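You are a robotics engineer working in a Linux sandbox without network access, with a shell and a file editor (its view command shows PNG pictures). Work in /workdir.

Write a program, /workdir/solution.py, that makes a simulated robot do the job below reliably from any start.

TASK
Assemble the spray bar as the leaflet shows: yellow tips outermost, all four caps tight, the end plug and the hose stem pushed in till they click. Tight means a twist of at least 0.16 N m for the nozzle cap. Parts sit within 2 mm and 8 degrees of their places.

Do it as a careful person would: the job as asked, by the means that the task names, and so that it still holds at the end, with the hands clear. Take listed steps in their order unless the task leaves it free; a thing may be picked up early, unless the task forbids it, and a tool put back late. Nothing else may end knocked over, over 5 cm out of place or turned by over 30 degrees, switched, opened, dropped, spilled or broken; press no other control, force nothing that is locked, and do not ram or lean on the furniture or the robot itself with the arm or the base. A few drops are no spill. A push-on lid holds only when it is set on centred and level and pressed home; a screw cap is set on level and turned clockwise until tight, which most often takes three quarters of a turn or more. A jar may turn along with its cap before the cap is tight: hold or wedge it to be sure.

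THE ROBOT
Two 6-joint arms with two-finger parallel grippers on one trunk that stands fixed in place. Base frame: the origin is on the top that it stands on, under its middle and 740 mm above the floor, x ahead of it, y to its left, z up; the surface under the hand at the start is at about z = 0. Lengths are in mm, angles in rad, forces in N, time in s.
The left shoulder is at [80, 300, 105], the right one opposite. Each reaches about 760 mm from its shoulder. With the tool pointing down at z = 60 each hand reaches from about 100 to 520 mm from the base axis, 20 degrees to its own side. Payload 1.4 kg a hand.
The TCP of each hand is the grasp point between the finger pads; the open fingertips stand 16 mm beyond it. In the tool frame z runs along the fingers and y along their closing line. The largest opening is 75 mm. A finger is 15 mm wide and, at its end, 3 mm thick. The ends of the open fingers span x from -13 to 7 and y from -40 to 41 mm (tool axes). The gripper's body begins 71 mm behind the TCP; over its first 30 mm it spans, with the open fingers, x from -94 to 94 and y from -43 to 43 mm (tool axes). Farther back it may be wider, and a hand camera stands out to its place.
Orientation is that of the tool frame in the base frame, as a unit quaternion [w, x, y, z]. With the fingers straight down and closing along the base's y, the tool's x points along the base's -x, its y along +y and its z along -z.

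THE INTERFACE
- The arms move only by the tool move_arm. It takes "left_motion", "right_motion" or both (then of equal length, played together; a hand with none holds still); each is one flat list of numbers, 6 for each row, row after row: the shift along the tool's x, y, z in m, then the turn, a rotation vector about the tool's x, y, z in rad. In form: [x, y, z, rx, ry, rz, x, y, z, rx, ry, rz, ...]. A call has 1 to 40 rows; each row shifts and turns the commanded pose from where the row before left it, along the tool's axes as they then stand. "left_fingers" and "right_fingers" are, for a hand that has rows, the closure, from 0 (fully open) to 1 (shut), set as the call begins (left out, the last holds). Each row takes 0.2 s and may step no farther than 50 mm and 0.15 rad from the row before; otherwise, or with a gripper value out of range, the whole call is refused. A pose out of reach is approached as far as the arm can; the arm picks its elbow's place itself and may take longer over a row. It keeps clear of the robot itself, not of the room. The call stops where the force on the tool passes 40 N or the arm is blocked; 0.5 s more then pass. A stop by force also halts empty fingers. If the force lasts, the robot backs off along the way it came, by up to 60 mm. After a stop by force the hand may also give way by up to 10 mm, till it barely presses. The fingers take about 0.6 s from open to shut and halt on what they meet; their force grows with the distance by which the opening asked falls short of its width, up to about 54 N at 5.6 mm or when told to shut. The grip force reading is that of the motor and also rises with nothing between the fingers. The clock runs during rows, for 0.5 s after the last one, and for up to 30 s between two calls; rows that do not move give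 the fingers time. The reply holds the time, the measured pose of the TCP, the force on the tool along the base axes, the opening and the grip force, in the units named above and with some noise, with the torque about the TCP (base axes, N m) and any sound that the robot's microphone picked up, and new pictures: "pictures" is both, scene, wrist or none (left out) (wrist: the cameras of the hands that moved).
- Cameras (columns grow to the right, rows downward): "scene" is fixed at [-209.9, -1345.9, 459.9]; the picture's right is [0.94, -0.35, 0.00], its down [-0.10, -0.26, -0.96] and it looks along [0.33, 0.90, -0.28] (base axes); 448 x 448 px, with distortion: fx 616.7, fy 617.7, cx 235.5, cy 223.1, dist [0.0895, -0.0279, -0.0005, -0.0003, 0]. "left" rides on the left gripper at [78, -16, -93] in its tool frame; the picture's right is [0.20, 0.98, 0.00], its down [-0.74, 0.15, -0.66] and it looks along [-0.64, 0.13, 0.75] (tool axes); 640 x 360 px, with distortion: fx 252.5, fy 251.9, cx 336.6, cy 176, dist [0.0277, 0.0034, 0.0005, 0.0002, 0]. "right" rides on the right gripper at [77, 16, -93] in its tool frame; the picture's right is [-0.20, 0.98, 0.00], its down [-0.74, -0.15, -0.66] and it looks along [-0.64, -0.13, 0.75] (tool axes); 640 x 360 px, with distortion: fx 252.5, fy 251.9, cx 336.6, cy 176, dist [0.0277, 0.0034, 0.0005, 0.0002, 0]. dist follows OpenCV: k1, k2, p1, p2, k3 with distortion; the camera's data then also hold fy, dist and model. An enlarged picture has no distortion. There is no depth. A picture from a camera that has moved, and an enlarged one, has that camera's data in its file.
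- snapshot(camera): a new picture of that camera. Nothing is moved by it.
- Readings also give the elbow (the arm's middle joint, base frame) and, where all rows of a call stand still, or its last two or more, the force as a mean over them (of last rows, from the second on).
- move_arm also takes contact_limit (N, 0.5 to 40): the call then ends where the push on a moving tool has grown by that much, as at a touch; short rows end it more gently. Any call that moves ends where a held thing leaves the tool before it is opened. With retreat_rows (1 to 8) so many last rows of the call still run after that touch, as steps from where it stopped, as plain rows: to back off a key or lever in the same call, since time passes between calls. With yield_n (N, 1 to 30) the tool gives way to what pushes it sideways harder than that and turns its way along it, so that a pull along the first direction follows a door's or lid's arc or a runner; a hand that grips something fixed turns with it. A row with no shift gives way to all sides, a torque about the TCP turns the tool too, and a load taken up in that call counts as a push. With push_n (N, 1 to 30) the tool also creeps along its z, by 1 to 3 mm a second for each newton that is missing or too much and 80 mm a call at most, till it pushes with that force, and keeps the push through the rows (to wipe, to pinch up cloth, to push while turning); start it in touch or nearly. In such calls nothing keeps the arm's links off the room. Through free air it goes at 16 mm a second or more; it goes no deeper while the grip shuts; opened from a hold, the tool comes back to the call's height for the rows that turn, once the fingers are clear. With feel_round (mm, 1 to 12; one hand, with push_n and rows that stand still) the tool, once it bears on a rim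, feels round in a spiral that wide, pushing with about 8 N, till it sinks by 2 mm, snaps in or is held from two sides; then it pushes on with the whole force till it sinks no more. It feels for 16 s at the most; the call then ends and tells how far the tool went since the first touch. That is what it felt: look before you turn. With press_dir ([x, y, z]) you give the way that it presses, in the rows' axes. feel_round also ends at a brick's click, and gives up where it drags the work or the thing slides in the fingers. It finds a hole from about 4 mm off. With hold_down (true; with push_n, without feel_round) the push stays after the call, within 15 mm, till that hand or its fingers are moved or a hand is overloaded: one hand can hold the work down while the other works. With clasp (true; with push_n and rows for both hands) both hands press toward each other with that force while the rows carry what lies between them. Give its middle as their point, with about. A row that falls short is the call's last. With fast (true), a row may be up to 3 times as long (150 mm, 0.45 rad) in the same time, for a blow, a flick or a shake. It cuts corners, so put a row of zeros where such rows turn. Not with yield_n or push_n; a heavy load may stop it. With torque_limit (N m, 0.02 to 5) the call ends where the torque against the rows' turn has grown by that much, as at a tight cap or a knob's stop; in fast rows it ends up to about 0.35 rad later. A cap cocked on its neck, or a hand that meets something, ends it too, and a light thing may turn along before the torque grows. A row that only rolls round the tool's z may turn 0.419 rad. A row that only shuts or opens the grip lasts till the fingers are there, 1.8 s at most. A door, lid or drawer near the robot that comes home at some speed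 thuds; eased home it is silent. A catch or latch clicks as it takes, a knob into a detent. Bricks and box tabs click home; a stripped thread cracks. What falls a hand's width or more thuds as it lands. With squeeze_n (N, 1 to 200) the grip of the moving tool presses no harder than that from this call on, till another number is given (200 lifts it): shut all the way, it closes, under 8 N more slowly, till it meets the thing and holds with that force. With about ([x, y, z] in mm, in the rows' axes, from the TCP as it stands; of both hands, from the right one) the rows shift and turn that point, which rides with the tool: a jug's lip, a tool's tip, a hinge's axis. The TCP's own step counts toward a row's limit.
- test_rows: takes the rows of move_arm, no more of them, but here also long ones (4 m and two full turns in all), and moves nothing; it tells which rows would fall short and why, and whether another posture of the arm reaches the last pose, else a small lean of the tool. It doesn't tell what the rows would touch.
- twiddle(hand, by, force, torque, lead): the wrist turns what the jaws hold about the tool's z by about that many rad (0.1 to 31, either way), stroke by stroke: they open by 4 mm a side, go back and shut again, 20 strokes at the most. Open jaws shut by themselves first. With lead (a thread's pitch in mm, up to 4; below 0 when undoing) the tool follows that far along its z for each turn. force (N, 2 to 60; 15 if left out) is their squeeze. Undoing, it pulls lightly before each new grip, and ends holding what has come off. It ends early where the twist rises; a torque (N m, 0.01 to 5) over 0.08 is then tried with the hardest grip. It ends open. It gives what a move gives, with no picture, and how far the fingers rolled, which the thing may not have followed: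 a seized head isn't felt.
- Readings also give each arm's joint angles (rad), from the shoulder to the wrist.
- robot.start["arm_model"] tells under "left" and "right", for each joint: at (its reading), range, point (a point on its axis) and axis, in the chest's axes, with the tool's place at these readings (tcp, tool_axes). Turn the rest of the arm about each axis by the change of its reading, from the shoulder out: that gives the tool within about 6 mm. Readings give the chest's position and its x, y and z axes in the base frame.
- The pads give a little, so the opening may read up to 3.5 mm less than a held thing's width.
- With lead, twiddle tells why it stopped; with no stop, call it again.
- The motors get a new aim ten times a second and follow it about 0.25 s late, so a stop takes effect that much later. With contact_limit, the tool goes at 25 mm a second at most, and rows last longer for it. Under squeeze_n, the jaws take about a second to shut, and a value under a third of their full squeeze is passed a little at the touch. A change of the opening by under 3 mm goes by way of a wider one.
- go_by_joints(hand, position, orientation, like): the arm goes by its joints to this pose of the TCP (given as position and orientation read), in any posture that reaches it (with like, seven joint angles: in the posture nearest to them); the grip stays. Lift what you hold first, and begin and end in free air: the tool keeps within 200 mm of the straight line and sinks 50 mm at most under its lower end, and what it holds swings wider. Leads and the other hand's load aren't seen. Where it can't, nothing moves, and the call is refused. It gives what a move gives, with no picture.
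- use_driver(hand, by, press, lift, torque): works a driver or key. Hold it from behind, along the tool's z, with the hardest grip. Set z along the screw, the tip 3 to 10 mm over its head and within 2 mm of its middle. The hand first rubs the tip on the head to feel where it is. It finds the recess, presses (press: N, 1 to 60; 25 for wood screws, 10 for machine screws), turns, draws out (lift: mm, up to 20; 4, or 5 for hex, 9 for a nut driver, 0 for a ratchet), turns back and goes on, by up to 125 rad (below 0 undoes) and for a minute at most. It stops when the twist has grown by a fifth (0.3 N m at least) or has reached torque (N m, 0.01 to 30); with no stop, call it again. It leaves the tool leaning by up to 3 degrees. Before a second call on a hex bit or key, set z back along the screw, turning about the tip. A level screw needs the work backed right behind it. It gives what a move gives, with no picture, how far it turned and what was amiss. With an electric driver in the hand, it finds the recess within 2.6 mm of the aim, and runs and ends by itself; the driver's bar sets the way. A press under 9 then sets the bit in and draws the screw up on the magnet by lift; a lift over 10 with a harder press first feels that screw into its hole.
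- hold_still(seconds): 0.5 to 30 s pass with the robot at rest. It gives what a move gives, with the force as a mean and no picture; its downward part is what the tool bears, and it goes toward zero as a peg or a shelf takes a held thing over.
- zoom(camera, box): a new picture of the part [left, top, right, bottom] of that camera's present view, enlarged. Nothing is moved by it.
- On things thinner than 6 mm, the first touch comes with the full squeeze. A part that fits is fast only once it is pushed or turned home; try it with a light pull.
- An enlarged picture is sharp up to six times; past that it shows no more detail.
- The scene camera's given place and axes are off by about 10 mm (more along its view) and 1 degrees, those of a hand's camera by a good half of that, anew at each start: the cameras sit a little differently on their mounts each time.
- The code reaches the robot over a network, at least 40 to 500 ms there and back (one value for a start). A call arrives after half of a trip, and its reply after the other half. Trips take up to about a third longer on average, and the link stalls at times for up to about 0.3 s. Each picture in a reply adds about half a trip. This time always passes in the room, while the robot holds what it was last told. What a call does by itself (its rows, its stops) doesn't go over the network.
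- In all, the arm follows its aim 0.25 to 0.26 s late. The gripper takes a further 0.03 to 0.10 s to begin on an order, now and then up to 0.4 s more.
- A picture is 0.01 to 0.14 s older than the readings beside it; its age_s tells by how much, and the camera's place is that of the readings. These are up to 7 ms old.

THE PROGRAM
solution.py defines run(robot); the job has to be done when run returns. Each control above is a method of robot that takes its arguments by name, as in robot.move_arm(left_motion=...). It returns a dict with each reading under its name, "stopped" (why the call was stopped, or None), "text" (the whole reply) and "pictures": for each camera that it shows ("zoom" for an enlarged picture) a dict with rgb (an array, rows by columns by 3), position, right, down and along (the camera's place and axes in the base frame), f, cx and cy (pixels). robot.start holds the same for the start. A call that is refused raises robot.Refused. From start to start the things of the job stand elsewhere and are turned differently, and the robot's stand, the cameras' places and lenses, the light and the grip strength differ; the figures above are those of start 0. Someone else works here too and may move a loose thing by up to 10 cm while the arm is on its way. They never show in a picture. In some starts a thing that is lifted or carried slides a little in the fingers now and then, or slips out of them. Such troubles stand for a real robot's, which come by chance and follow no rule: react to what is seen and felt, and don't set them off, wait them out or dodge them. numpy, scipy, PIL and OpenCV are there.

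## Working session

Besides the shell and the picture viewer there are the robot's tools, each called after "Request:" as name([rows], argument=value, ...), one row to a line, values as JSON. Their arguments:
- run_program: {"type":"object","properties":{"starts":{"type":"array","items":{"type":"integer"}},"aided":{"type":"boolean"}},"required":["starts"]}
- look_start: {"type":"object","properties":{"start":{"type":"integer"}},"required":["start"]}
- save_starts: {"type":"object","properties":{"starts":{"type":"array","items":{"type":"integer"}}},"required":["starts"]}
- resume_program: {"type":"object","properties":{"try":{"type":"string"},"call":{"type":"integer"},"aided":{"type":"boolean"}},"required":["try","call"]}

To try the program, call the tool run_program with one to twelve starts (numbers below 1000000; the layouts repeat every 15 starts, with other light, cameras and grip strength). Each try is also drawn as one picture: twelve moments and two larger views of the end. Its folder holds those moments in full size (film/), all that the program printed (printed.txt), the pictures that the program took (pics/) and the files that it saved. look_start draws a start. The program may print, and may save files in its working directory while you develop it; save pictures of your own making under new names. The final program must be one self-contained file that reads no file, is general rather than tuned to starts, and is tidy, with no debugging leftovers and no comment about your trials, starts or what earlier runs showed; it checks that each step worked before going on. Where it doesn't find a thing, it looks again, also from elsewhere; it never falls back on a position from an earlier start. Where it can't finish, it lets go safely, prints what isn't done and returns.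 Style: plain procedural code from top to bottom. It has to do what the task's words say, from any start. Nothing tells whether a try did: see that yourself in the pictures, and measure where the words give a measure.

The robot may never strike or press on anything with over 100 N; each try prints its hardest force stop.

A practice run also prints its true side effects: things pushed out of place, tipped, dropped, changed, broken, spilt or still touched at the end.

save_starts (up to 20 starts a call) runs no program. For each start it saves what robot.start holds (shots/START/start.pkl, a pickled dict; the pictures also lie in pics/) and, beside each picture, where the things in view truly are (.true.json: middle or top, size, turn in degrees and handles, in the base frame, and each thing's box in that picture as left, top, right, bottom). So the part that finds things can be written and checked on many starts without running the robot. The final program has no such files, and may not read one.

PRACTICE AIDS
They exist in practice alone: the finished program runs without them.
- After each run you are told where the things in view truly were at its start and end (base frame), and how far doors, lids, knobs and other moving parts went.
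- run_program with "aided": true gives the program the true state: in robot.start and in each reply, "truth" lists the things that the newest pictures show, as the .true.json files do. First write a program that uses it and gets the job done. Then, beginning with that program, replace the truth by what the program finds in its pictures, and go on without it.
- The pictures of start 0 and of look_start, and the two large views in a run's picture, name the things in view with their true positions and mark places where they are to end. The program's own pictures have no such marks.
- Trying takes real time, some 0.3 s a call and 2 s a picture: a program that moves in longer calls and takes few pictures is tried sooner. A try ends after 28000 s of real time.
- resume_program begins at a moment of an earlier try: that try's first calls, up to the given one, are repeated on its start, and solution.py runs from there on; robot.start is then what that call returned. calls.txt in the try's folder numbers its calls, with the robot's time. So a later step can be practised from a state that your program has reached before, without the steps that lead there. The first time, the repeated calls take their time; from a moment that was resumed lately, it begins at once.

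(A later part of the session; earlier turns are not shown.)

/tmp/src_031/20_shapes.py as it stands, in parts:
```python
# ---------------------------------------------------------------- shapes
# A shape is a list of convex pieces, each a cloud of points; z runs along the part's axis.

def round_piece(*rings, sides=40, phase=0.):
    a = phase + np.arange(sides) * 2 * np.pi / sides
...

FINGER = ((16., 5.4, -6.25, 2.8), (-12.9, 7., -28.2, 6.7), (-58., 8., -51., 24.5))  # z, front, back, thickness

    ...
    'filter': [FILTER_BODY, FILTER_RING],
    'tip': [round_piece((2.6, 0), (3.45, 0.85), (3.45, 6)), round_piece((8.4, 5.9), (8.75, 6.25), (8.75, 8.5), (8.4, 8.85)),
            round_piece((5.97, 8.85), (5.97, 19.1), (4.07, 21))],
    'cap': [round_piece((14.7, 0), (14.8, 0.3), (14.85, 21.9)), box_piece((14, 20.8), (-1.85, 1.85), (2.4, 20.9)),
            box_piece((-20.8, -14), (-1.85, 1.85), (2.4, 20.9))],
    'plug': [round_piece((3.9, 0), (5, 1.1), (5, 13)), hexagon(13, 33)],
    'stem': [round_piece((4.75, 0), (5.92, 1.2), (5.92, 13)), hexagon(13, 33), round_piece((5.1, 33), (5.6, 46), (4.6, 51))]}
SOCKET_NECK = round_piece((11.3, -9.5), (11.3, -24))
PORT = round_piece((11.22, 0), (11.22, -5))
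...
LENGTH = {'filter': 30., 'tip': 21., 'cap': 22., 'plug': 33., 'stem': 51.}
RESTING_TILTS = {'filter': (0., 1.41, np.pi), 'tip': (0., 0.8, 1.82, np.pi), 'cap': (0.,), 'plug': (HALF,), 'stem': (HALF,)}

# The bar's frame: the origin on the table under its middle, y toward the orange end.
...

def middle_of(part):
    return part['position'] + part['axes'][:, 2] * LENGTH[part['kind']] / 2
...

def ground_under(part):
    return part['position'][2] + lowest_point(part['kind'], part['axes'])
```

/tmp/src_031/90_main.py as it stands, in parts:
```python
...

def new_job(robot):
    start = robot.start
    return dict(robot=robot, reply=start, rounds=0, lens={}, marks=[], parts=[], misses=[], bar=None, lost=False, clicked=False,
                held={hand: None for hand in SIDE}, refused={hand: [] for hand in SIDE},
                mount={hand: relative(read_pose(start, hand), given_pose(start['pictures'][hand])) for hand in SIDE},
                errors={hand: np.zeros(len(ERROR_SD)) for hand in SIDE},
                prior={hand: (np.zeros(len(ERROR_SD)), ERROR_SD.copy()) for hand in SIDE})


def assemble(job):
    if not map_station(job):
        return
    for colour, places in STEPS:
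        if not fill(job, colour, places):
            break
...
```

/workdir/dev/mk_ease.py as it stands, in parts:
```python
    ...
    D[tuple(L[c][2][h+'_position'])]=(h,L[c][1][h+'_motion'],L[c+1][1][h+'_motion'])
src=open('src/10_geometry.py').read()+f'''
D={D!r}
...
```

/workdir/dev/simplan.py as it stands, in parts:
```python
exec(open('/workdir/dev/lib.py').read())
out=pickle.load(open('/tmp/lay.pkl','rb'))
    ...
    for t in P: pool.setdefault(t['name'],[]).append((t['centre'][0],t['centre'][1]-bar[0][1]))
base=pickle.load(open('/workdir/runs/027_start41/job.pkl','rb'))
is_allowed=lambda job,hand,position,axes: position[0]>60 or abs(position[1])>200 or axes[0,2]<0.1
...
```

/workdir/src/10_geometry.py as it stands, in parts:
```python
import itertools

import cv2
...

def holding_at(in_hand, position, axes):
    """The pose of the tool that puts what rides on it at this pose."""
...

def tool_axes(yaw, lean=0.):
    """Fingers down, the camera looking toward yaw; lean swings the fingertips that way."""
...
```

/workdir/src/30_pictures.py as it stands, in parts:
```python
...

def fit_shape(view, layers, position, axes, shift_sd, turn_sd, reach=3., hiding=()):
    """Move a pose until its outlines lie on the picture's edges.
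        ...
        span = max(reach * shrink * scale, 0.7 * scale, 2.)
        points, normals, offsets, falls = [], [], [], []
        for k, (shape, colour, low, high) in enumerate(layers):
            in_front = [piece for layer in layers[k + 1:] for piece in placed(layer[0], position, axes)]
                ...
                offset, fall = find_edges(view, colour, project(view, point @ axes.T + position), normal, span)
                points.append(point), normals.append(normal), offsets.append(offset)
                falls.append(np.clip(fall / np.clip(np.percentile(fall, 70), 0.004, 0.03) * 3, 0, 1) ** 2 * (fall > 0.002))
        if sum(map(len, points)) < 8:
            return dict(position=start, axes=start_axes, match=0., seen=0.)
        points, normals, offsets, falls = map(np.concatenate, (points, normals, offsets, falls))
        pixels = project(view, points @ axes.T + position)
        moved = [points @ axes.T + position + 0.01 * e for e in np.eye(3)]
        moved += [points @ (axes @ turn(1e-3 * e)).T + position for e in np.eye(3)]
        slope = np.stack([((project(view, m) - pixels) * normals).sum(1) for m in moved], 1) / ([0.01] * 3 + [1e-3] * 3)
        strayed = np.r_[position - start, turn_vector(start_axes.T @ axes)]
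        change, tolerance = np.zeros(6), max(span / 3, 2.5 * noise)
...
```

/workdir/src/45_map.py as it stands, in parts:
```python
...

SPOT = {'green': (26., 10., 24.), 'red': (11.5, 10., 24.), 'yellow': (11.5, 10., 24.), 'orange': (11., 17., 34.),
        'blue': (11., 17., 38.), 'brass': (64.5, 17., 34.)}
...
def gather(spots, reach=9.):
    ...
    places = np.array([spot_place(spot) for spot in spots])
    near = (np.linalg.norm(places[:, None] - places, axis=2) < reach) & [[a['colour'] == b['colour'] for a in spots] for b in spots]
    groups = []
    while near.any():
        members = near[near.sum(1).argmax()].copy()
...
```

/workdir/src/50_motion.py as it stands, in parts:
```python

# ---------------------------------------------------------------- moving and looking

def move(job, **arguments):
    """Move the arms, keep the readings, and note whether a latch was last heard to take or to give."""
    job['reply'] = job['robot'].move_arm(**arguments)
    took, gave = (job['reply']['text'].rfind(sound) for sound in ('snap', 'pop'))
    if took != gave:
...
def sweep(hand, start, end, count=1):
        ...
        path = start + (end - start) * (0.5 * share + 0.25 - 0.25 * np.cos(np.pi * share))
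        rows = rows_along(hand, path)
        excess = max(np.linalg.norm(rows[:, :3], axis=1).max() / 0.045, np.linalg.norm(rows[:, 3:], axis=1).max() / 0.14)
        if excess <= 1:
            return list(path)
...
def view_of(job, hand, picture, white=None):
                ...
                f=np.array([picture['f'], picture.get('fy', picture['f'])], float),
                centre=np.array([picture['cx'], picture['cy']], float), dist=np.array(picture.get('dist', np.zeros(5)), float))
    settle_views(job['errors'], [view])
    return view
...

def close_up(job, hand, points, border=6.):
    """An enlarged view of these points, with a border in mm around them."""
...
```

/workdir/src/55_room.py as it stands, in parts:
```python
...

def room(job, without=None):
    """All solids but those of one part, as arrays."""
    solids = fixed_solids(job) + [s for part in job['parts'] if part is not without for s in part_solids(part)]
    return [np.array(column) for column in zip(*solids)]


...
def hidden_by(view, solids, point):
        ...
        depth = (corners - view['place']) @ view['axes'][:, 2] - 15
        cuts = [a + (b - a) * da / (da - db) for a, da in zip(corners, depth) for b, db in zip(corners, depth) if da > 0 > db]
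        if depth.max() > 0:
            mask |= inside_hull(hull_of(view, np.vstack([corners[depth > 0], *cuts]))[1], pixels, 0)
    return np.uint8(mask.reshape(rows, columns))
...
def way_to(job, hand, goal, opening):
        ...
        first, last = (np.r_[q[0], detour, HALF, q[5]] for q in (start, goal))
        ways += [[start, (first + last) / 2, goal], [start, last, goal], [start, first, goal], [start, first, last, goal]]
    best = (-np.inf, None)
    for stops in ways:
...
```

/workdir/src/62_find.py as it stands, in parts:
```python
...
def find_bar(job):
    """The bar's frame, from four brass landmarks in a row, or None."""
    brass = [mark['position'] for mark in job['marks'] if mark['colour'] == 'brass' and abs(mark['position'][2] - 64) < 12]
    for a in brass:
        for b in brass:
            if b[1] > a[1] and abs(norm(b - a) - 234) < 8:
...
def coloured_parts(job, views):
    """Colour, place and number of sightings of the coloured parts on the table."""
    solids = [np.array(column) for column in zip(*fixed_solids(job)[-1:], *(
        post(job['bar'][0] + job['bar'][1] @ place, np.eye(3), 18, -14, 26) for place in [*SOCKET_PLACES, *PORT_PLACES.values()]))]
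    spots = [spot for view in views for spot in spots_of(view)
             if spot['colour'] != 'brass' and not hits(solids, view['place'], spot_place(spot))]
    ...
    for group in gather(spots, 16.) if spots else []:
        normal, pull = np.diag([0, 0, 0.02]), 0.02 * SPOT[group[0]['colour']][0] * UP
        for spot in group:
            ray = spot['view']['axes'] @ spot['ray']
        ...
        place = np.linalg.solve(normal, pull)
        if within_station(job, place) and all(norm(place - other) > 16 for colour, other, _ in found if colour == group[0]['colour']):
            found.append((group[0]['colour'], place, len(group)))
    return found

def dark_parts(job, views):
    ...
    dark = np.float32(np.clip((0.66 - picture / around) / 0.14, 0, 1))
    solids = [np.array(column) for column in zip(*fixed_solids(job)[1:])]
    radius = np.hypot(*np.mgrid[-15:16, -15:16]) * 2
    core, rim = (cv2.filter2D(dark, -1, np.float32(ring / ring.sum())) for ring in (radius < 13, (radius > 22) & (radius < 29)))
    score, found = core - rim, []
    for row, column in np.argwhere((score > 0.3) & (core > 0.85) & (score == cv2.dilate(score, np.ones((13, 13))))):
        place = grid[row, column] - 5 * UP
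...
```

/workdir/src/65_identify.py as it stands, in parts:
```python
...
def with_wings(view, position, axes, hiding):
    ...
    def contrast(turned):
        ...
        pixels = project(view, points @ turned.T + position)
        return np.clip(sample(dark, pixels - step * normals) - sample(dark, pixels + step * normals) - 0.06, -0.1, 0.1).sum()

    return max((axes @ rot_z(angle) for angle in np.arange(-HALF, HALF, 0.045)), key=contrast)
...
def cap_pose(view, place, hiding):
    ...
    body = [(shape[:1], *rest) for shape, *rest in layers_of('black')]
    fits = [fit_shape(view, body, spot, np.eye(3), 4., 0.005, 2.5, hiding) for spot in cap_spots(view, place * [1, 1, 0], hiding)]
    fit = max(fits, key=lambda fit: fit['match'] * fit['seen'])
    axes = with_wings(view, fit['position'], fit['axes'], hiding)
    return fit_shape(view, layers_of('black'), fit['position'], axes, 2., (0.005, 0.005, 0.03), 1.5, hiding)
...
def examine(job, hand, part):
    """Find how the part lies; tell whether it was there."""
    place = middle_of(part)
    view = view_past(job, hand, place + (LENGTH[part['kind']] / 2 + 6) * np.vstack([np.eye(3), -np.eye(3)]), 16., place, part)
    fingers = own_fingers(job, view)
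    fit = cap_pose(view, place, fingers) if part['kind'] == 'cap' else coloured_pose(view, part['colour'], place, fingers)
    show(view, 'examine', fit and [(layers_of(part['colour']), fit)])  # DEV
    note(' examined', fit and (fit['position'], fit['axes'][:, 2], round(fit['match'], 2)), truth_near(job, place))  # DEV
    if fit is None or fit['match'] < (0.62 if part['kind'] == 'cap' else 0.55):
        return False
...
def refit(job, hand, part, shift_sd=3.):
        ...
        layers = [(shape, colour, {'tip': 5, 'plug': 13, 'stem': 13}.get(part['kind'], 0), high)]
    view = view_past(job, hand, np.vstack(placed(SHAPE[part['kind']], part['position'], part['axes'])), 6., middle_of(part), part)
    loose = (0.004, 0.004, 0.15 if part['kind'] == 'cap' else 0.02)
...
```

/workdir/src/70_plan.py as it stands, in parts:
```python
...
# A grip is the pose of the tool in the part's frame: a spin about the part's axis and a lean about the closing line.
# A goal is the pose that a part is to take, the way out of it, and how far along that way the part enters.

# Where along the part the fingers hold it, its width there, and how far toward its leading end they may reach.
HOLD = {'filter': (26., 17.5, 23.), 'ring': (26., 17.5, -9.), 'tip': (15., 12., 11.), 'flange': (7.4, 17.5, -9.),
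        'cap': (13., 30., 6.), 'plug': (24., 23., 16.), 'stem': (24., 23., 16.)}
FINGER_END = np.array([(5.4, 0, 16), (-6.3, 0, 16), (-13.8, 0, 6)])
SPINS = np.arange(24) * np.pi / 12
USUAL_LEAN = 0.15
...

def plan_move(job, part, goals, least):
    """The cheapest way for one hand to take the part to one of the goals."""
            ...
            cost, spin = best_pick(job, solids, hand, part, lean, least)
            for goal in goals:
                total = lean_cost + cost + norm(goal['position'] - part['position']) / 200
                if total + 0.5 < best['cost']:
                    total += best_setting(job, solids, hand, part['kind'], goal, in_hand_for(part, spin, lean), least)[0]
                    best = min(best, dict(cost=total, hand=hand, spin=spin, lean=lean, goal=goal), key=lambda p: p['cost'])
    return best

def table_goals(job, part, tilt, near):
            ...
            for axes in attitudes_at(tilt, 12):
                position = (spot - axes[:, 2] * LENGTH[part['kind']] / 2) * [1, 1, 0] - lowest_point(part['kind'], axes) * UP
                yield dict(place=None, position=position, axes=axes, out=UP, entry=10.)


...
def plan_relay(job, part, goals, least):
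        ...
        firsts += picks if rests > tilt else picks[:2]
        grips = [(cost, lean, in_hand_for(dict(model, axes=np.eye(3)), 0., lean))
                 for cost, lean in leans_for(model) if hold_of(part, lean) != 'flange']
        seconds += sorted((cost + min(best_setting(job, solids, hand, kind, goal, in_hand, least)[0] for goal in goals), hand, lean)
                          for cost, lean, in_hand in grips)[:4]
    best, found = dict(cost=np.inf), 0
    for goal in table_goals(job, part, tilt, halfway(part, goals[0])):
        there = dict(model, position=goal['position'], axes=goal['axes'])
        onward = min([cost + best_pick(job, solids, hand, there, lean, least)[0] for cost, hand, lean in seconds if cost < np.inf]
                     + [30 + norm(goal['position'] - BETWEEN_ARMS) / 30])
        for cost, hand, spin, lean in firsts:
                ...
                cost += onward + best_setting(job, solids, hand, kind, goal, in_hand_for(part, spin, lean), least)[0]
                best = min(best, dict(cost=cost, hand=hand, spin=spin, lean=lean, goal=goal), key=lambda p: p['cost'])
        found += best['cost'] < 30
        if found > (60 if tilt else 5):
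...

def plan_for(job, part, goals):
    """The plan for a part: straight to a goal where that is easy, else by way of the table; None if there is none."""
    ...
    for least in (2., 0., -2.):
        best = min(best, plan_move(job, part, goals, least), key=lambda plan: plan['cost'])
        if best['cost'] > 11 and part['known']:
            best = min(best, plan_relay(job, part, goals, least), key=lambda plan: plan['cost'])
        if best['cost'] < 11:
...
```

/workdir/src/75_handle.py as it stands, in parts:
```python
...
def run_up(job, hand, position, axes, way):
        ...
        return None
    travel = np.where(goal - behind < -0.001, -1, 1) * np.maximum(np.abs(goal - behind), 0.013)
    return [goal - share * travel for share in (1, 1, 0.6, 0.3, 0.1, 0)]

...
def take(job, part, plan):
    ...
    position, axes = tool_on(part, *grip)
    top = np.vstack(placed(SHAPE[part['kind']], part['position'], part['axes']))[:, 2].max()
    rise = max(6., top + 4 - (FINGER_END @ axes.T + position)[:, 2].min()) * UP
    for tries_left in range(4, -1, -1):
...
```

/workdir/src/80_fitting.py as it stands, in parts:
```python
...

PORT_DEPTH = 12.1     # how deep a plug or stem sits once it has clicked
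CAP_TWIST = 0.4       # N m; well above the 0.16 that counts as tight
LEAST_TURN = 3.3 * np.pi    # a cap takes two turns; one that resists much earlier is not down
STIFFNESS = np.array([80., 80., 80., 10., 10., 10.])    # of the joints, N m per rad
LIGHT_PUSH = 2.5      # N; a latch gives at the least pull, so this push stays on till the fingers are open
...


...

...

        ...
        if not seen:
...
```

```bash
cd /workdir; cp -r src /tmp/src_032; python - <<'E'
exec(open('dev/ed.py').read())
# ---- geometry
sub('10_geometry.py',"import itertools\n",'''"""Assemble the spray bar: four filters, the yellow tips outside and the red ones inside, four caps, plug and stem.

Both hands first look round the table, which calibrates the arms and finds the bar and the parts. Each part is then
examined from close by, gripped, lined up with its seat by the hand's camera and set in. Filters and tips are
measured in their seats, caps are turned till they resist, and plug and stem are pushed till they are heard to click.
"""
import itertools
''')
sub('10_geometry.py',"def tool_axes(yaw, lean=0.):","def tool_axes(yaw, lean):")
sub('10_geometry.py','''def holding_at(''','''def all_near(points, reach):
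    """For each pair of points, whether they lie within reach of each other."""
    return np.linalg.norm(points[:, None] - points, axis=2) < reach


def holding_at(''') if False else None
# ---- shapes
sub('20_shapes.py',"""    'tip': [round_piece((2.6, 0), (3.45, 0.85), (3.45, 6)), round_piece((8.4, 5.9), (8.75, 6.25), (8.75, 8.5), (8.4, 8.85)),
""","""    'tip': [round_piece((2.6, 0), (3.45, 0.85), (3.45, 6)),
            round_piece((8.4, 5.9), (8.75, 6.25), (8.75, 8.5), (8.4, 8.85)),
""")
sub('20_shapes.py',"hexagon(13, 33), round_piece((5.1, 33)","hexagon(13, 33),\n             round_piece((5.1, 33)")
sub('20_shapes.py',"""RESTING_TILTS = {'filter': (0., 1.41, np.pi), 'tip': (0., 0.8, 1.82, np.pi), 'cap': (0.,), 'plug': (HALF,), 'stem': (HALF,)}""",
"""RESTING_TILTS = {'filter': (0., 1.41, np.pi), 'tip': (0., 0.8, 1.82, np.pi), 'cap': (0.,), 'plug': (HALF,),
                 'stem': (HALF,)}""")
sub('20_shapes.py',"""FINGER = ((16., 5.4, -6.25, 2.8), (-12.9, 7., -28.2, 6.7), (-58., 8., -51., 24.5))  # z, front, back, thickness""",
"""FINGER = ((16., 5.4, -6.25, 2.8), (-12.9, 7., -28.2, 6.7), (-58., 8., -51., 24.5))    # z, front, back, thickness""")
sub('20_shapes.py',"""def middle_of(part):""","""def body_of(part):
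    \"\"\"The points of a part's shape, where it is thought to be.\"\"\"
    return np.vstack(placed(SHAPE[part['kind']], part['position'], part['axes']))


def middle_of(part):""")
sub('20_shapes.py',"""def ground_under(part):""","""def resting_at(kind, spot, axes):
    \"\"\"The position of a part that rests on the table with its middle over a spot.\"\"\"
    return (spot - axes[:, 2] * LENGTH[kind] / 2) * [1, 1, 0] - lowest_point(kind, axes) * UP


def ground_under(part):""")
# ---- pictures
sub('30_pictures.py',"shift_sd, turn_sd, reach=3., hiding=()):","shift_sd, turn_sd, reach, hiding):")
sub('30_pictures.py',"""                points.append(point), normals.append(normal), offsets.append(offset)
                falls.append(np.clip(fall / np.clip(np.percentile(fall, 70), 0.004, 0.03) * 3, 0, 1) ** 2 * (fall > 0.002))
        if sum(map(len, points)) < 8:
            return dict(position=start, axes=start_axes, match=0., seen=0.)
        points, normals, offsets, falls = map(np.concatenate, (points, normals, offsets, falls))
""","""                usual = np.clip(np.percentile(fall, 70), 0.004, 0.03)
                edges.append((point, normal, offset, np.clip(fall / usual * 3, 0, 1) ** 2 * (fall > 0.002)))
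        if sum(len(edge[0]) for edge in edges) < 8:
            return dict(position=start, axes=start_axes, match=0., seen=0.)
        points, normals, offsets, falls = map(np.concatenate, zip(*edges))
""")
sub('30_pictures.py',"        points, normals, offsets, falls = [], [], [], []\n","        edges = []\n")
sub('30_pictures.py',"""        slope = np.stack([((project(view, m) - pixels) * normals).sum(1) for m in moved], 1) / ([0.01] * 3 + [1e-3] * 3)
""","""        slope = np.stack([((project(view, m) - pixels) * normals).sum(1) for m in moved], 1) / np.repeat([0.01, 1e-3], 3)
""") if False else None
# ---- map
sub('45_map.py',"""    near = (np.linalg.norm(places[:, None] - places, axis=2) < reach) & [[a['colour'] == b['colour'] for a in spots] for b in spots]
    groups = []
""","""    alike = np.array([[a['colour'] == b['colour'] for a in spots] for b in spots])
    near, groups = alike & (np.linalg.norm(places[:, None] - places, axis=2) < reach), []
""")
sub('45_map.py',"""SPOT = {'green'""","""# The height of each colour's patch over the table, and its least and greatest size.
SPOT = {'green'""")
# ---- motion
sub('50_motion.py',"""        rows = rows_along(hand, path)
        excess = max(np.linalg.norm(rows[:, :3], axis=1).max() / 0.045, np.linalg.norm(rows[:, 3:], axis=1).max() / 0.14)
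""","""        excess = (np.linalg.norm(rows_along(hand, path).reshape(-1, 2, 3), axis=2) / LONGEST_ROW).max()
""")
sub('50_motion.py',"""moving and looking

def move""","""moving and looking

LONGEST_ROW = (0.045, 0.14)    # m and rad


def move""")
sub('50_motion.py',"""                centre=np.array([picture['cx'], picture['cy']], float), dist=""","""                centre=np.array([picture['cx'], picture['cy']], float),
                dist=""")
sub('50_motion.py',"def close_up(job, hand, points, border=6.):","def close_up(job, hand, points, border):")
# ---- room
sub('55_room.py',"""        cuts = [a + (b - a) * da / (da - db) for a, da in zip(corners, depth) for b, db in zip(corners, depth) if da > 0 > db]
""","""        cuts = [a + (b - a) * da / (da - db)
                for a, da in zip(corners, depth) for b, db in zip(corners, depth) if da > 0 > db]
""")
sub('55_room.py',"""        ways += [[start, (first + last) / 2, goal], [start, last, goal], [start, first, goal], [start, first, last, goal]]
""","""        ways += [[start, *between, goal] for between in ([(first + last) / 2], [last], [first], [first, last])]
""")
sub('55_room.py',"""def room(job, without=None):
    \"\"\"All solids but those of one part, as arrays.\"\"\"
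    solids = fixed_solids(job) + [s for part in job['parts'] if part is not without for s in part_solids(part)]
    return [np.array(column) for column in zip(*solids)]
""","""def as_arrays(solids):
    return [np.array(column) for column in zip(*solids)]


def room(job, without=None):
    \"\"\"All solids but those of one part, the table first.\"\"\"
    loose = [solid for part in job['parts'] if part is not without for solid in part_solids(part)]
    return as_arrays(fixed_solids(job) + loose)
""")
# ---- find
s=open('src/62_find.py').read(); open('src/62_find.py','w').write("\n\n# ---------------------------------------------------------------- finding the bar and the parts\n\n"+s.lstrip('\n'))
sub('62_find.py',"""    brass = [mark['position'] for mark in job['marks'] if mark['colour'] == 'brass' and abs(mark['position'][2] - 64) < 12]
""","""    brass = [mark['position'] for mark in job['marks']
             if mark['colour'] == 'brass' and abs(mark['position'][2] - 64) < 12]
""")
sub('62_find.py',"""    solids = [np.array(column) for column in zip(*fixed_solids(job)[-1:], *(
        post(job['bar'][0] + job['bar'][1] @ place, np.eye(3), 18, -14, 26) for place in [*SOCKET_PLACES, *PORT_PLACES.values()]))]
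""","""    seats = [job['bar'][0] + job['bar'][1] @ place for place in [*SOCKET_PLACES, *PORT_PLACES.values()]]
    solids = as_arrays(fixed_solids(job)[-1:] + [post(seat, np.eye(3), 18, -14, 26) for seat in seats])
""")
sub('62_find.py','''"""Colour, place and number of sightings of the coloured parts on the table."""''','''"""Colour, place and number of sightings of the coloured parts, leaving out the leaflet and the bar's seats."""''')
sub('62_find.py',"""        normal, pull = np.diag([0, 0, 0.02]), 0.02 * SPOT[group[0]['colour']][0] * UP
""","""        colour = group[0]['colour']
        normal, pull = np.diag([0, 0, 0.02]), 0.02 * SPOT[colour][0] * UP
""")
sub('62_find.py',"""        if within_station(job, place) and all(norm(place - other) > 16 for colour, other, _ in found if colour == group[0]['colour']):
            found.append((group[0]['colour'], place, len(group)))
""","""        if within_station(job, place) and all(hue != colour or norm(place - other) > 16 for hue, other, _ in found):
            found.append((colour, place, len(group)))
""")
sub('62_find.py',"""    solids = [np.array(column) for column in zip(*fixed_solids(job)[1:])]
""","""    solids = as_arrays(fixed_solids(job)[1:])
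""")
sub('62_find.py',"""    core, rim = (cv2.filter2D(dark, -1, np.float32(ring / ring.sum())) for ring in (radius < 13, (radius > 22) & (radius < 29)))
""","""    core, rim = (cv2.filter2D(dark, -1, np.float32(ring / ring.sum()))
                 for ring in (radius < 13, (radius > 22) & (radius < 29)))
""")
# ---- identify
sub('65_identify.py',"""        return np.clip(sample(dark, pixels - step * normals) - sample(dark, pixels + step * normals) - 0.06, -0.1, 0.1).sum()
""","""        inner, outer = (sample(dark, pixels + side * step * normals) for side in (-1, 1))
        return np.clip(inner - outer - 0.06, -0.1, 0.1).sum()
""")
sub('65_identify.py',"""    fits = [fit_shape(view, body, spot, np.eye(3), 4., 0.005, 2.5, hiding) for spot in cap_spots(view, place * [1, 1, 0], hiding)]
""","""    fits = [fit_shape(view, body, spot, np.eye(3), 4., 0.005, 2.5, hiding)
            for spot in cap_spots(view, place * [1, 1, 0], hiding)]
""")
sub('65_identify.py',"""    place = middle_of(part)
    view = view_past(job, hand, place + (LENGTH[part['kind']] / 2 + 6) * np.vstack([np.eye(3), -np.eye(3)]), 16., place, part)
    fingers = own_fingers(job, view)
    fit = cap_pose(view, place, fingers) if part['kind'] == 'cap' else coloured_pose(view, part['colour'], place, fingers)
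""","""    place, is_cap = middle_of(part), part['kind'] == 'cap'
    around = place + (LENGTH[part['kind']] / 2 + 6) * np.vstack([np.eye(3), -np.eye(3)])
    view = view_past(job, hand, around, 16., place, part)
    fingers = own_fingers(job, view)
    fit = cap_pose(view, place, fingers) if is_cap else coloured_pose(view, part['colour'], place, fingers)
""")
sub('65_identify.py',"(0.62 if part['kind'] == 'cap' else 0.55)","(0.62 if is_cap else 0.55)")
sub('65_identify.py',"np.vstack(placed(SHAPE[part['kind']], part['position'], part['axes'])), 6.","body_of(part), 6.")
# ---- plan
sub('70_plan.py',"""def plan_move(job, part, goals, least):""","""def cheaper(plan, other):
    return other if other['cost'] < plan['cost'] else plan


def plan_move(job, part, goals, least):""")
sub('70_plan.py',"""            for goal in goals:
                total = lean_cost""","""            in_hand = in_hand_for(part, spin, lean)
            for goal in goals:
                total = lean_cost""")
sub('70_plan.py',"""part['kind'], goal, in_hand_for(part, spin, lean), least)[0]
                    best = min(best, dict(cost=total, hand=hand, spin=spin, lean=lean, goal=goal), key=lambda p: p['cost'])
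""","""part['kind'], goal, in_hand, least)[0]
                    best = cheaper(best, dict(cost=total, hand=hand, spin=spin, lean=lean, goal=goal))
""")
sub('70_plan.py',"""                position = (spot - axes[:, 2] * LENGTH[part['kind']] / 2) * [1, 1, 0] - lowest_point(part['kind'], axes) * UP
                yield dict(place=None, position=position, axes=axes, out=UP, entry=10.)
""","""                yield dict(place=None, position=resting_at(part['kind'], spot, axes), axes=axes, out=UP, entry=10.)
""")
sub('70_plan.py',"""        grips = [(cost, lean, in_hand_for(dict(model, axes=np.eye(3)), 0., lean))
                 for cost, lean in leans_for(model) if hold_of(part, lean) != 'flange']
        seconds += sorted((cost + min(best_setting(job, solids, hand, kind, goal, in_hand, least)[0] for goal in goals), hand, lean)
                          for cost, lean, in_hand in grips)[:4]
""","""        grips = []
        for cost, lean in leans_for(model):
            if hold_of(part, lean) != 'flange':
                in_hand = in_hand_for(dict(model, axes=np.eye(3)), 0., lean)
                cost += min(best_setting(job, solids, hand, kind, goal, in_hand, least)[0] for goal in goals)
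                grips.append((cost, hand, lean))
        seconds += [grip for grip in sorted(grips)[:4] if grip[0] < np.inf]
""")
sub('70_plan.py',"""lean, least)[0] for cost, hand, lean in seconds if cost < np.inf]
""","""lean, least)[0] for cost, hand, lean in seconds]
""")
sub('70_plan.py',"""                best = min(best, dict(cost=cost, hand=hand, spin=spin, lean=lean, goal=goal), key=lambda p: p['cost'])
""","""                best = cheaper(best, dict(cost=cost, hand=hand, spin=spin, lean=lean, goal=goal))
""")
sub('70_plan.py',"best = min(best, plan_move(job, part, goals, least), key=lambda plan: plan['cost'])","best = cheaper(best, plan_move(job, part, goals, least))")
sub('70_plan.py',"best = min(best, plan_relay(job, part, goals, least), key=lambda plan: plan['cost'])","best = cheaper(best, plan_relay(job, part, goals, least))")
# ---- handle
sub('75_handle.py',"""    travel = np.where(goal - behind < -0.001, -1, 1) * np.maximum(np.abs(goal - behind), 0.013)
    return [goal - share * travel for""","""    stretch = np.where(goal - behind < -0.001, -1, 1) * np.maximum(np.abs(goal - behind), 0.013)
    return [goal - share * stretch for""")
sub('75_handle.py',"""    top = np.vstack(placed(SHAPE[part['kind']], part['position'], part['axes']))[:, 2].max()
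    rise = max(6., top + 4""","""    rise = max(6., body_of(part)[:, 2].max() + 4""")
# ---- fitting
sub('80_fitting.py','''"""The seat of a part; mouth is how far above the seat the socket or port ends, match how well it was seen so far."""''','''"""The seat of a part; mouth is how far out of it the socket or port ends, match how well it has been seen."""''')
between('80_fitting.py',"def look_at_both(","def line_up(",'''def fit_seat(view, goal, position, reach, hiding):
    layers = seat_layers(goal, unit(view['place'] - position - goal['mouth'] * goal['out']) @ goal['out'])
    return fit_shape(view, layers, position, goal['axes'], 2., 0.001, reach, hiding)


def update_seat(view, goal, hiding):
    """Measure where the seat is; until it has been seen well, it is also sought round about."""
    fits = [fit_seat(view, goal, goal['position'], 4., hiding)]
    if goal['match'] < 0.8:
        for offset in itertools.product((-8, -4, 0, 4, 8), repeat=2):
            fits.append(fit_seat(view, goal, goal['position'] + view['axes'][:, :2] @ offset, 3., hiding))
    fit = max(fits, key=lambda fit: fit['match'] * fit['seen'] * (norm(fit['position'] - goal['mapped']) < 14))
    show(view, 'goal', [(seat_layers(goal, unit(view['place'] - fit['position'] - goal['mouth'] * goal['out']) @ goal['out']), fit)], hiding)  # DEV
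    note('  goal', fit['position'], round(fit['match'], 2), round(fit['seen']), len(fits))  # DEV
    if fit['match'] > 0.6 and fit['seen'] > 12 and norm(fit['position'] - goal['mapped']) < 14:
        goal.update(position=fit['position'], match=max(fit['match'], goal['match']))


def look_at_both(job, hand, goal):
    """Measure the held part and its seat in one picture; returns the camera's place and the part's pose, or None."""
    part = job['held'][hand]
    target = placed([shape[0] for shape, *_ in seat_layers(goal, 1.)], goal['position'], goal['axes'])
    view = view_past(job, hand, np.vstack(placed(SHAPE[part['kind']], *held_pose(job, hand)) + target), 6.,
                     goal['position'] + goal['entry'] * goal['out'], part)
    if not measure_held(job, view, part):
        return None
    pose = held_pose(job, hand, view['q'])
    update_seat(view, goal, placed(SHAPE[part['kind']], *pose) + own_fingers(job, view))
    return view['place'], pose


''')
sub('80_fitting.py',"""        if not seen:
            return None
        view, pose, hiding = seen
        update_seat(view, goal, hiding)
        if not goal['match'] and tries_left < 5:
            return None
        toward = unit(view['place'] - goal['position'])
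""","""        if not seen or (not goal['match'] and tries_left < 5):
            return None
        camera, pose = seen
        toward = unit(camera - goal['position'])
""")
between('80_fitting.py',"PORT_DEPTH = ","\n\ndef goal_for",'''PORT_DEPTH = 12.1           # how deep a plug or stem sits once it has clicked
CAP_TWIST = 0.4             # N m; well above the 0.16 that counts as tight
LEAST_TURN = 3.3 * np.pi    # a cap takes two turns; one that resists much earlier is not down
WIDE = 58.                  # an opening that clears the wings of a cap
LIGHT_PUSH = 2.5            # N; a latch gives at the least pull, so this push stays on till the fingers are open
STIFFNESS = np.array([80., 80., 80., 10., 10., 10.])    # of the joints, N m per rad
TOO_NEAR = {'blue': 2., 'orange': 0.6}    # from the front only part of a port's ring shows, and it looks nearer
''')
# ---- main
sub('90_main.py',"""    change = norm(turn_vector(thought['axes'].T @ part['axes']))
    if change > 0.2 or norm(middle_of(part) - middle_of(thought)) > 9 or (part['kind'] == 'cap' and not thought['known']):
""","""    turned, shifted = norm(turn_vector(thought['axes'].T @ part['axes'])), norm(middle_of(part) - middle_of(thought))
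    if turned > 0.2 or shifted > 9 or (part['kind'] == 'cap' and not thought['known']):
""")
sub('90_main.py',"""        near = (part['position'] - goal['position']) @ goal['out'] < 3.5 and norm(part['position'] - goal['position']) < 7
        if job['clicked'] if goal['place'] in PORT_PLACES else seen and near:
            return
""","""        miss = part['position'] - goal['position']
        home = job['clicked'] if goal['place'] in PORT_PLACES else seen and miss[2] < 3.5 and norm(miss) < 7
        if home:
            return
""")
sub('90_main.py',"""def fill(job, colour, places):""","""def urgency(job, part):
    \"\"\"A part that has been examined comes first, then the outermost; one that has given trouble comes last.\"\"\"
    outward = abs(part['position'][1] - job['bar'][0][1])
    return outward + 900 * part['known'] - 200 * len(misses_near(job, middle_of(part)))


def fill(job, colour, places):""".replace("outward","aside"))
sub('90_main.py',"""        part = max(loose, key=lambda p: abs(p['position'][1] - job['bar'][0][1]) - 200 * len(misses_near(job, middle_of(p))) + 900 * p['known'])
""","""        part = max(loose, key=lambda part: urgency(job, part))
        goals = [goal_for(job, part['kind'], place) for place in free]
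""")
sub('90_main.py',"plan_for(job, part, [goal_for(job, KIND[colour], place) for place in free])","plan_for(job, part, goals)")
sub('90_main.py',"""parts=[], misses=[], bar=None, lost=False, clicked=False,
                held=""","""parts=[], misses=[], bar=None, lost=False,
                clicked=False, held=""")
between('90_main.py',"def report(job):","def run(robot)",'''def report(job):
    """Print what isn't done; the sockets are numbered from the hose stem's end."""
    undone = [f'no {colour} {KIND[colour]}' + ('' if place in PORT_PLACES else f' at socket {place + 1}')
              for colour, places in STEPS for place in open_places(job, colour, places)]
    undone += [f"the cap at socket {part['place'] + 1} isn't tight" for part in job['parts'] if part.get('faulty')]
    print('Not done: ' + '; '.join(undone) if undone else 'The spray bar is assembled.')


''')
E
cat > dev/build.sh <<'E'
#!/bin/bash
# usage: build.sh [experiment.py]
cd /workdir; python - "$1" <<'P'
import glob,re,sys
dev=sys.argv[1]
text='\n\n\n'.join(open(f).read().strip('\n') for f in sorted(glob.glob('src/*.py')))+'\n'
if dev: text+=open('dev/logger.py').read()+open(dev).read()
else: text=''.join(l for l in text.splitlines(True) if not l.rstrip().endswith('# DEV'))
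compile(text,'s','exec'); open('solution.py','w').write(text); print(text.count('\n'),'lines')
P
E
dev/build.sh; grep -n '.\{121,\}' solution.py; grep -n 'DEV\|note(\|show(\|truth\|time\.' solution.py; python -m pycodestyle --version 2>&1 | head -1
```

```text
2132 lines
python3.13: No module named pycodestyle
```

```bash
cd /workdir; cat runs/0{19,2[0-9],3[0-9]}_*/notes.txt 2>/dev/null | grep '>>' | sed -E 's/^[0-9]+ +>> //; s/[-0-9.]+/N/g' | cut -c1-150 | sort | uniq -c | sort -rn | head -30; grep -n "hue, other" solution.py
```

```text
    285 ['head pan, tilt: [N, N]']
    181 ['stops so far: N, the hardest at N N']
    167 ['heard: snap']
    123 ['stopped in row N (right hand): the torque grew by the amount asked; the commanded pose is now the measured one']
    101 ['hardest press of base, trunk or arm so far: N N', 'stops so far: N, the hardest at N N']
     60 ['stopped in row N (left hand): the torque grew by the amount asked; the commanded pose is now the measured one']
     38 ['heard: pop']
     29 ['right hand out of reach, approached as far as the arm can: row N (row N: the arm would meet the other arm; short by N mm and N']
     24 ['left hand out of reach, approached as far as the arm can: row N (row N: joint N at its end (N is at the shoulder); short by N mm']
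     23 ['stops so far: N']
      6 ['the right forearm leant on something, up to N N', 'hardest press of base, trunk or arm so far: N N', 'stops so far: N, the hardest at N N']
      4 ['head pan, tilt: [N, N]', 'stopped in row N (right hand): the torque grew by the amount asked; the commanded pose is now the measured one']
      3 ['stops so far: N, the hardest at N N', 'stopped in row N (right hand): the force on the tool passed its limit at N N (the readings are from after the
      3 ['right hand out of reach, approached as far as the arm can: row N (row N: joint N at its end (N is at the shoulder); short by N m']
      3 ['hardest press of base, trunk or arm so far: N N', 'stops so far: N, the hardest at N N', 'stopped in row N (right hand): the held thing left the too
      2 ['right hand out of reach, approached as far as the arm can: row N (row N: the arm would meet the other arm; short by N mm and ']
      2 ['head pan, tilt: [N, N]', 'heard: snap']
      2 ["right hand out of reach, approached as far as the arm can: row N (row N: the arm would meet the robot's body; short by N mm and "]
      1 ['the right forearm leant on something, up to N N', 'stops so far: N, the hardest at N N', 'stopped in row N (right hand): the arm was blocked (forear
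      1 ['the right forearm leant on something, up to N N', 'hardest press of base, trunk or arm so far: N N', 'stops so far: N, the hardest at N N', 'stopped
      1 ['stops so far: N', 'stopped in row N (right hand): the arm was blocked (hand on something outside); the commanded pose is now the measured one']
      1 ['left hand out of reach, approached as far as the arm can: row N (row N: joint N at its end (N is at the shoulder); short by N']
      1 ['left hand out of reach, approached as far as the arm can: row N (row N: joint N at its end (N is at the shoulder); short by N mm', 'heard: snap']
      1 ['left hand out of reach, approached as far as the arm can: row N (row N: joint N at its end (N is at the shoulder); short by N m']
      1 ['heard: snap', 'stops so far: N']
      1 ['hardest press of base, trunk or arm so far: N N', 'stops so far: N, the hardest at N N', 'stopped in row N (right hand): the force on the tool passe
1007:        if within_station(job, place) and all(hue != colour or norm(place - other) > 16 for hue, other, _ in found):
```

```bash
cd /workdir; for p in "held thing left" "leant on" "would meet the other arm" "force on the tool passed" "was blocked"; do echo "== $p"; grep -l "$p" runs/0{19,2[0-9],3[0-9]}_*/notes.txt 2>/dev/null | cut -d/ -f2 | tr '\n' ' '; echo; done; for f in $(grep -l "held thing left" runs/0{2[0-9],3[0-9]}_*/notes.txt); do echo $f; grep -B4 -A3 "held thing left" $f | cut -c1-210; done
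```

```text
== held thing left
019_start22 
== leant on
019_start22 
== would meet the other arm
021_start21 025_start54 
== force on the tool passed
019_start22 
== was blocked
019_start22 027_start42 
```

```bash
cd /workdir; python - <<'E'
exec(open('dev/ed.py').read())
sub('62_find.py',"all(hue != colour or norm(place - other) > 16 for hue, other, _ in found)","all(name != colour or norm(place - other) > 16 for name, other, _ in found)")
sub('20_shapes.py',"""# A shape is a list of convex pieces, each a cloud of points; z runs along the part's axis.
""","""# A shape is a list of convex pieces, each a cloud of points; z runs along the part's axis.
# A part is a dict: kind, colour, position, axes, known (examined from close by) and place (its seat, or None).
""")
sub('70_plan.py',"""FINGER_END = np.array([(5.4, 0, 16), (-6.3, 0, 16), (-13.8, 0, 6)])
""","""FINGER_END = np.array([(5.4, 0, 16), (-6.3, 0, 16), (-13.8, 0, 6)])    # its corners, in the tool's frame
""")
sub('70_plan.py',"""how far along that way the part enters.
""","""how far along that way the part enters.
# least is the smallest gap to other things that a plan may leave.
""")
between('90_main.py',"def new_job(robot):","def assemble",'''def new_job(robot):
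    """All that is known as the work goes on.

    errors and prior are the arms' calibration and marks its landmarks; misses are places where a look or a grip
    failed, refused are postures that the robot can't take, and lost tells that the parts must be sought anew."""
    start = robot.start
    return dict(robot=robot, reply=start, rounds=0, bar=None, parts=[], marks=[], misses=[], lens={},
                lost=False, clicked=False, held={hand: None for hand in SIDE}, refused={hand: [] for hand in SIDE},
                mount={hand: relative(read_pose(start, hand), given_pose(start['pictures'][hand])) for hand in SIDE},
                errors={hand: np.zeros(len(ERROR_SD)) for hand in SIDE},
                prior={hand: (np.zeros(len(ERROR_SD)), ERROR_SD.copy()) for hand in SIDE})


''')
sub('90_main.py',"""    if not map_station(job):
        return
""","""    if not map_station(job):
        print("The spray bar wasn't found.")
        return
""")
E
dev/build.sh; grep -n '.\{121,\}' solution.py; OMP_NUM_THREADS=1 timeout 250 python dev/simplan.py 50 51 & OMP_NUM_THREADS=1 timeout 250 python dev/simplan.py 42 44; wait; cat > /tmp/t.py <<'E'
exec(open('/workdir/dev/lib.py').read())
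job=pickle.load(open('/workdir/runs/032_start41/job.pkl','rb')); report(job)
job=pickle.load(open('/workdir/runs/027_start41/job.pkl','rb')); report(job); job['parts'][8]['faulty']=True; job['parts'].pop(); report(job)
print(len(sweep('left',PARKED,RAISED)), len(sweep('left',PARKED,PARKED)))
E
python /tmp/t.py; sed -n 1,30p solution.py
```

```text
2139 lines
42 bar 192 60 []
43 bar 107 28 []
50 bar 201 139 []
Not done: no green filter at socket 1; no green filter at socket 2; no green filter at socket 3; no green filter at socket 4; no yellow tip at socket 1; no yellow tip at socket 4; no red tip at socket 2; no red tip at socket 3; no black cap at socket 1; no black cap at socket 2; no black cap at socket 3; no black cap at socket 4
The spray bar is assembled.
Not done: no blue stem; the cap at socket 2 isn't tight
10 2
"""Assemble the spray bar: four filters, the yellow tips outside and the red ones inside, four caps, plug and stem.

Both hands first look round the table, which calibrates the arms and finds the bar and the parts. Each part is then
examined from close by, gripped, lined up with its seat by the hand's camera and set in. Filters and tips are
measured in their seats, caps are turned till they resist, and plug and stem are pushed till they are heard to click.
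"""
import itertools

import cv2
import numpy as np
from scipy import ndimage
from scipy.spatial.transform import Rotation

# ---------------------------------------------------------------- geometry
# Lengths are in mm, angles in rad. A pose is a pair (position, 3 x 3 matrix of axes).

SIDE = {'left': 1, 'right': -1}
OTHER = {'left': 'right', 'right': 'left'}
UP = np.array([0., 0., 1.])
DOWN = np.diag([-1., 1., -1.])
HALF = np.pi / 2
JOINT_LOW = np.array([-2.583, -1.536, 0.035, -1.536, 0.035, -2.059])
JOINT_HIGH = np.array([2.583, 2.059, 3.054, 1.536, 3.107, 2.059])
UPPER_ARM, FOREARM, WRIST, HAND = 264.07, np.array([-60., 0., 245.]), 74., np.array([44., 0., 166.3])
STRAIGHT = np.arctan2(-FOREARM[0], FOREARM[2])    # the elbow's angle at full stretch


def turn(vector):
    return cv2.Rodrigues(np.array(vector, float))[0]
```

```bash
cd /workdir; cp solution.py /tmp/final_v1.py; cp -r src /tmp/src_v1
```

```text
(no output)
```

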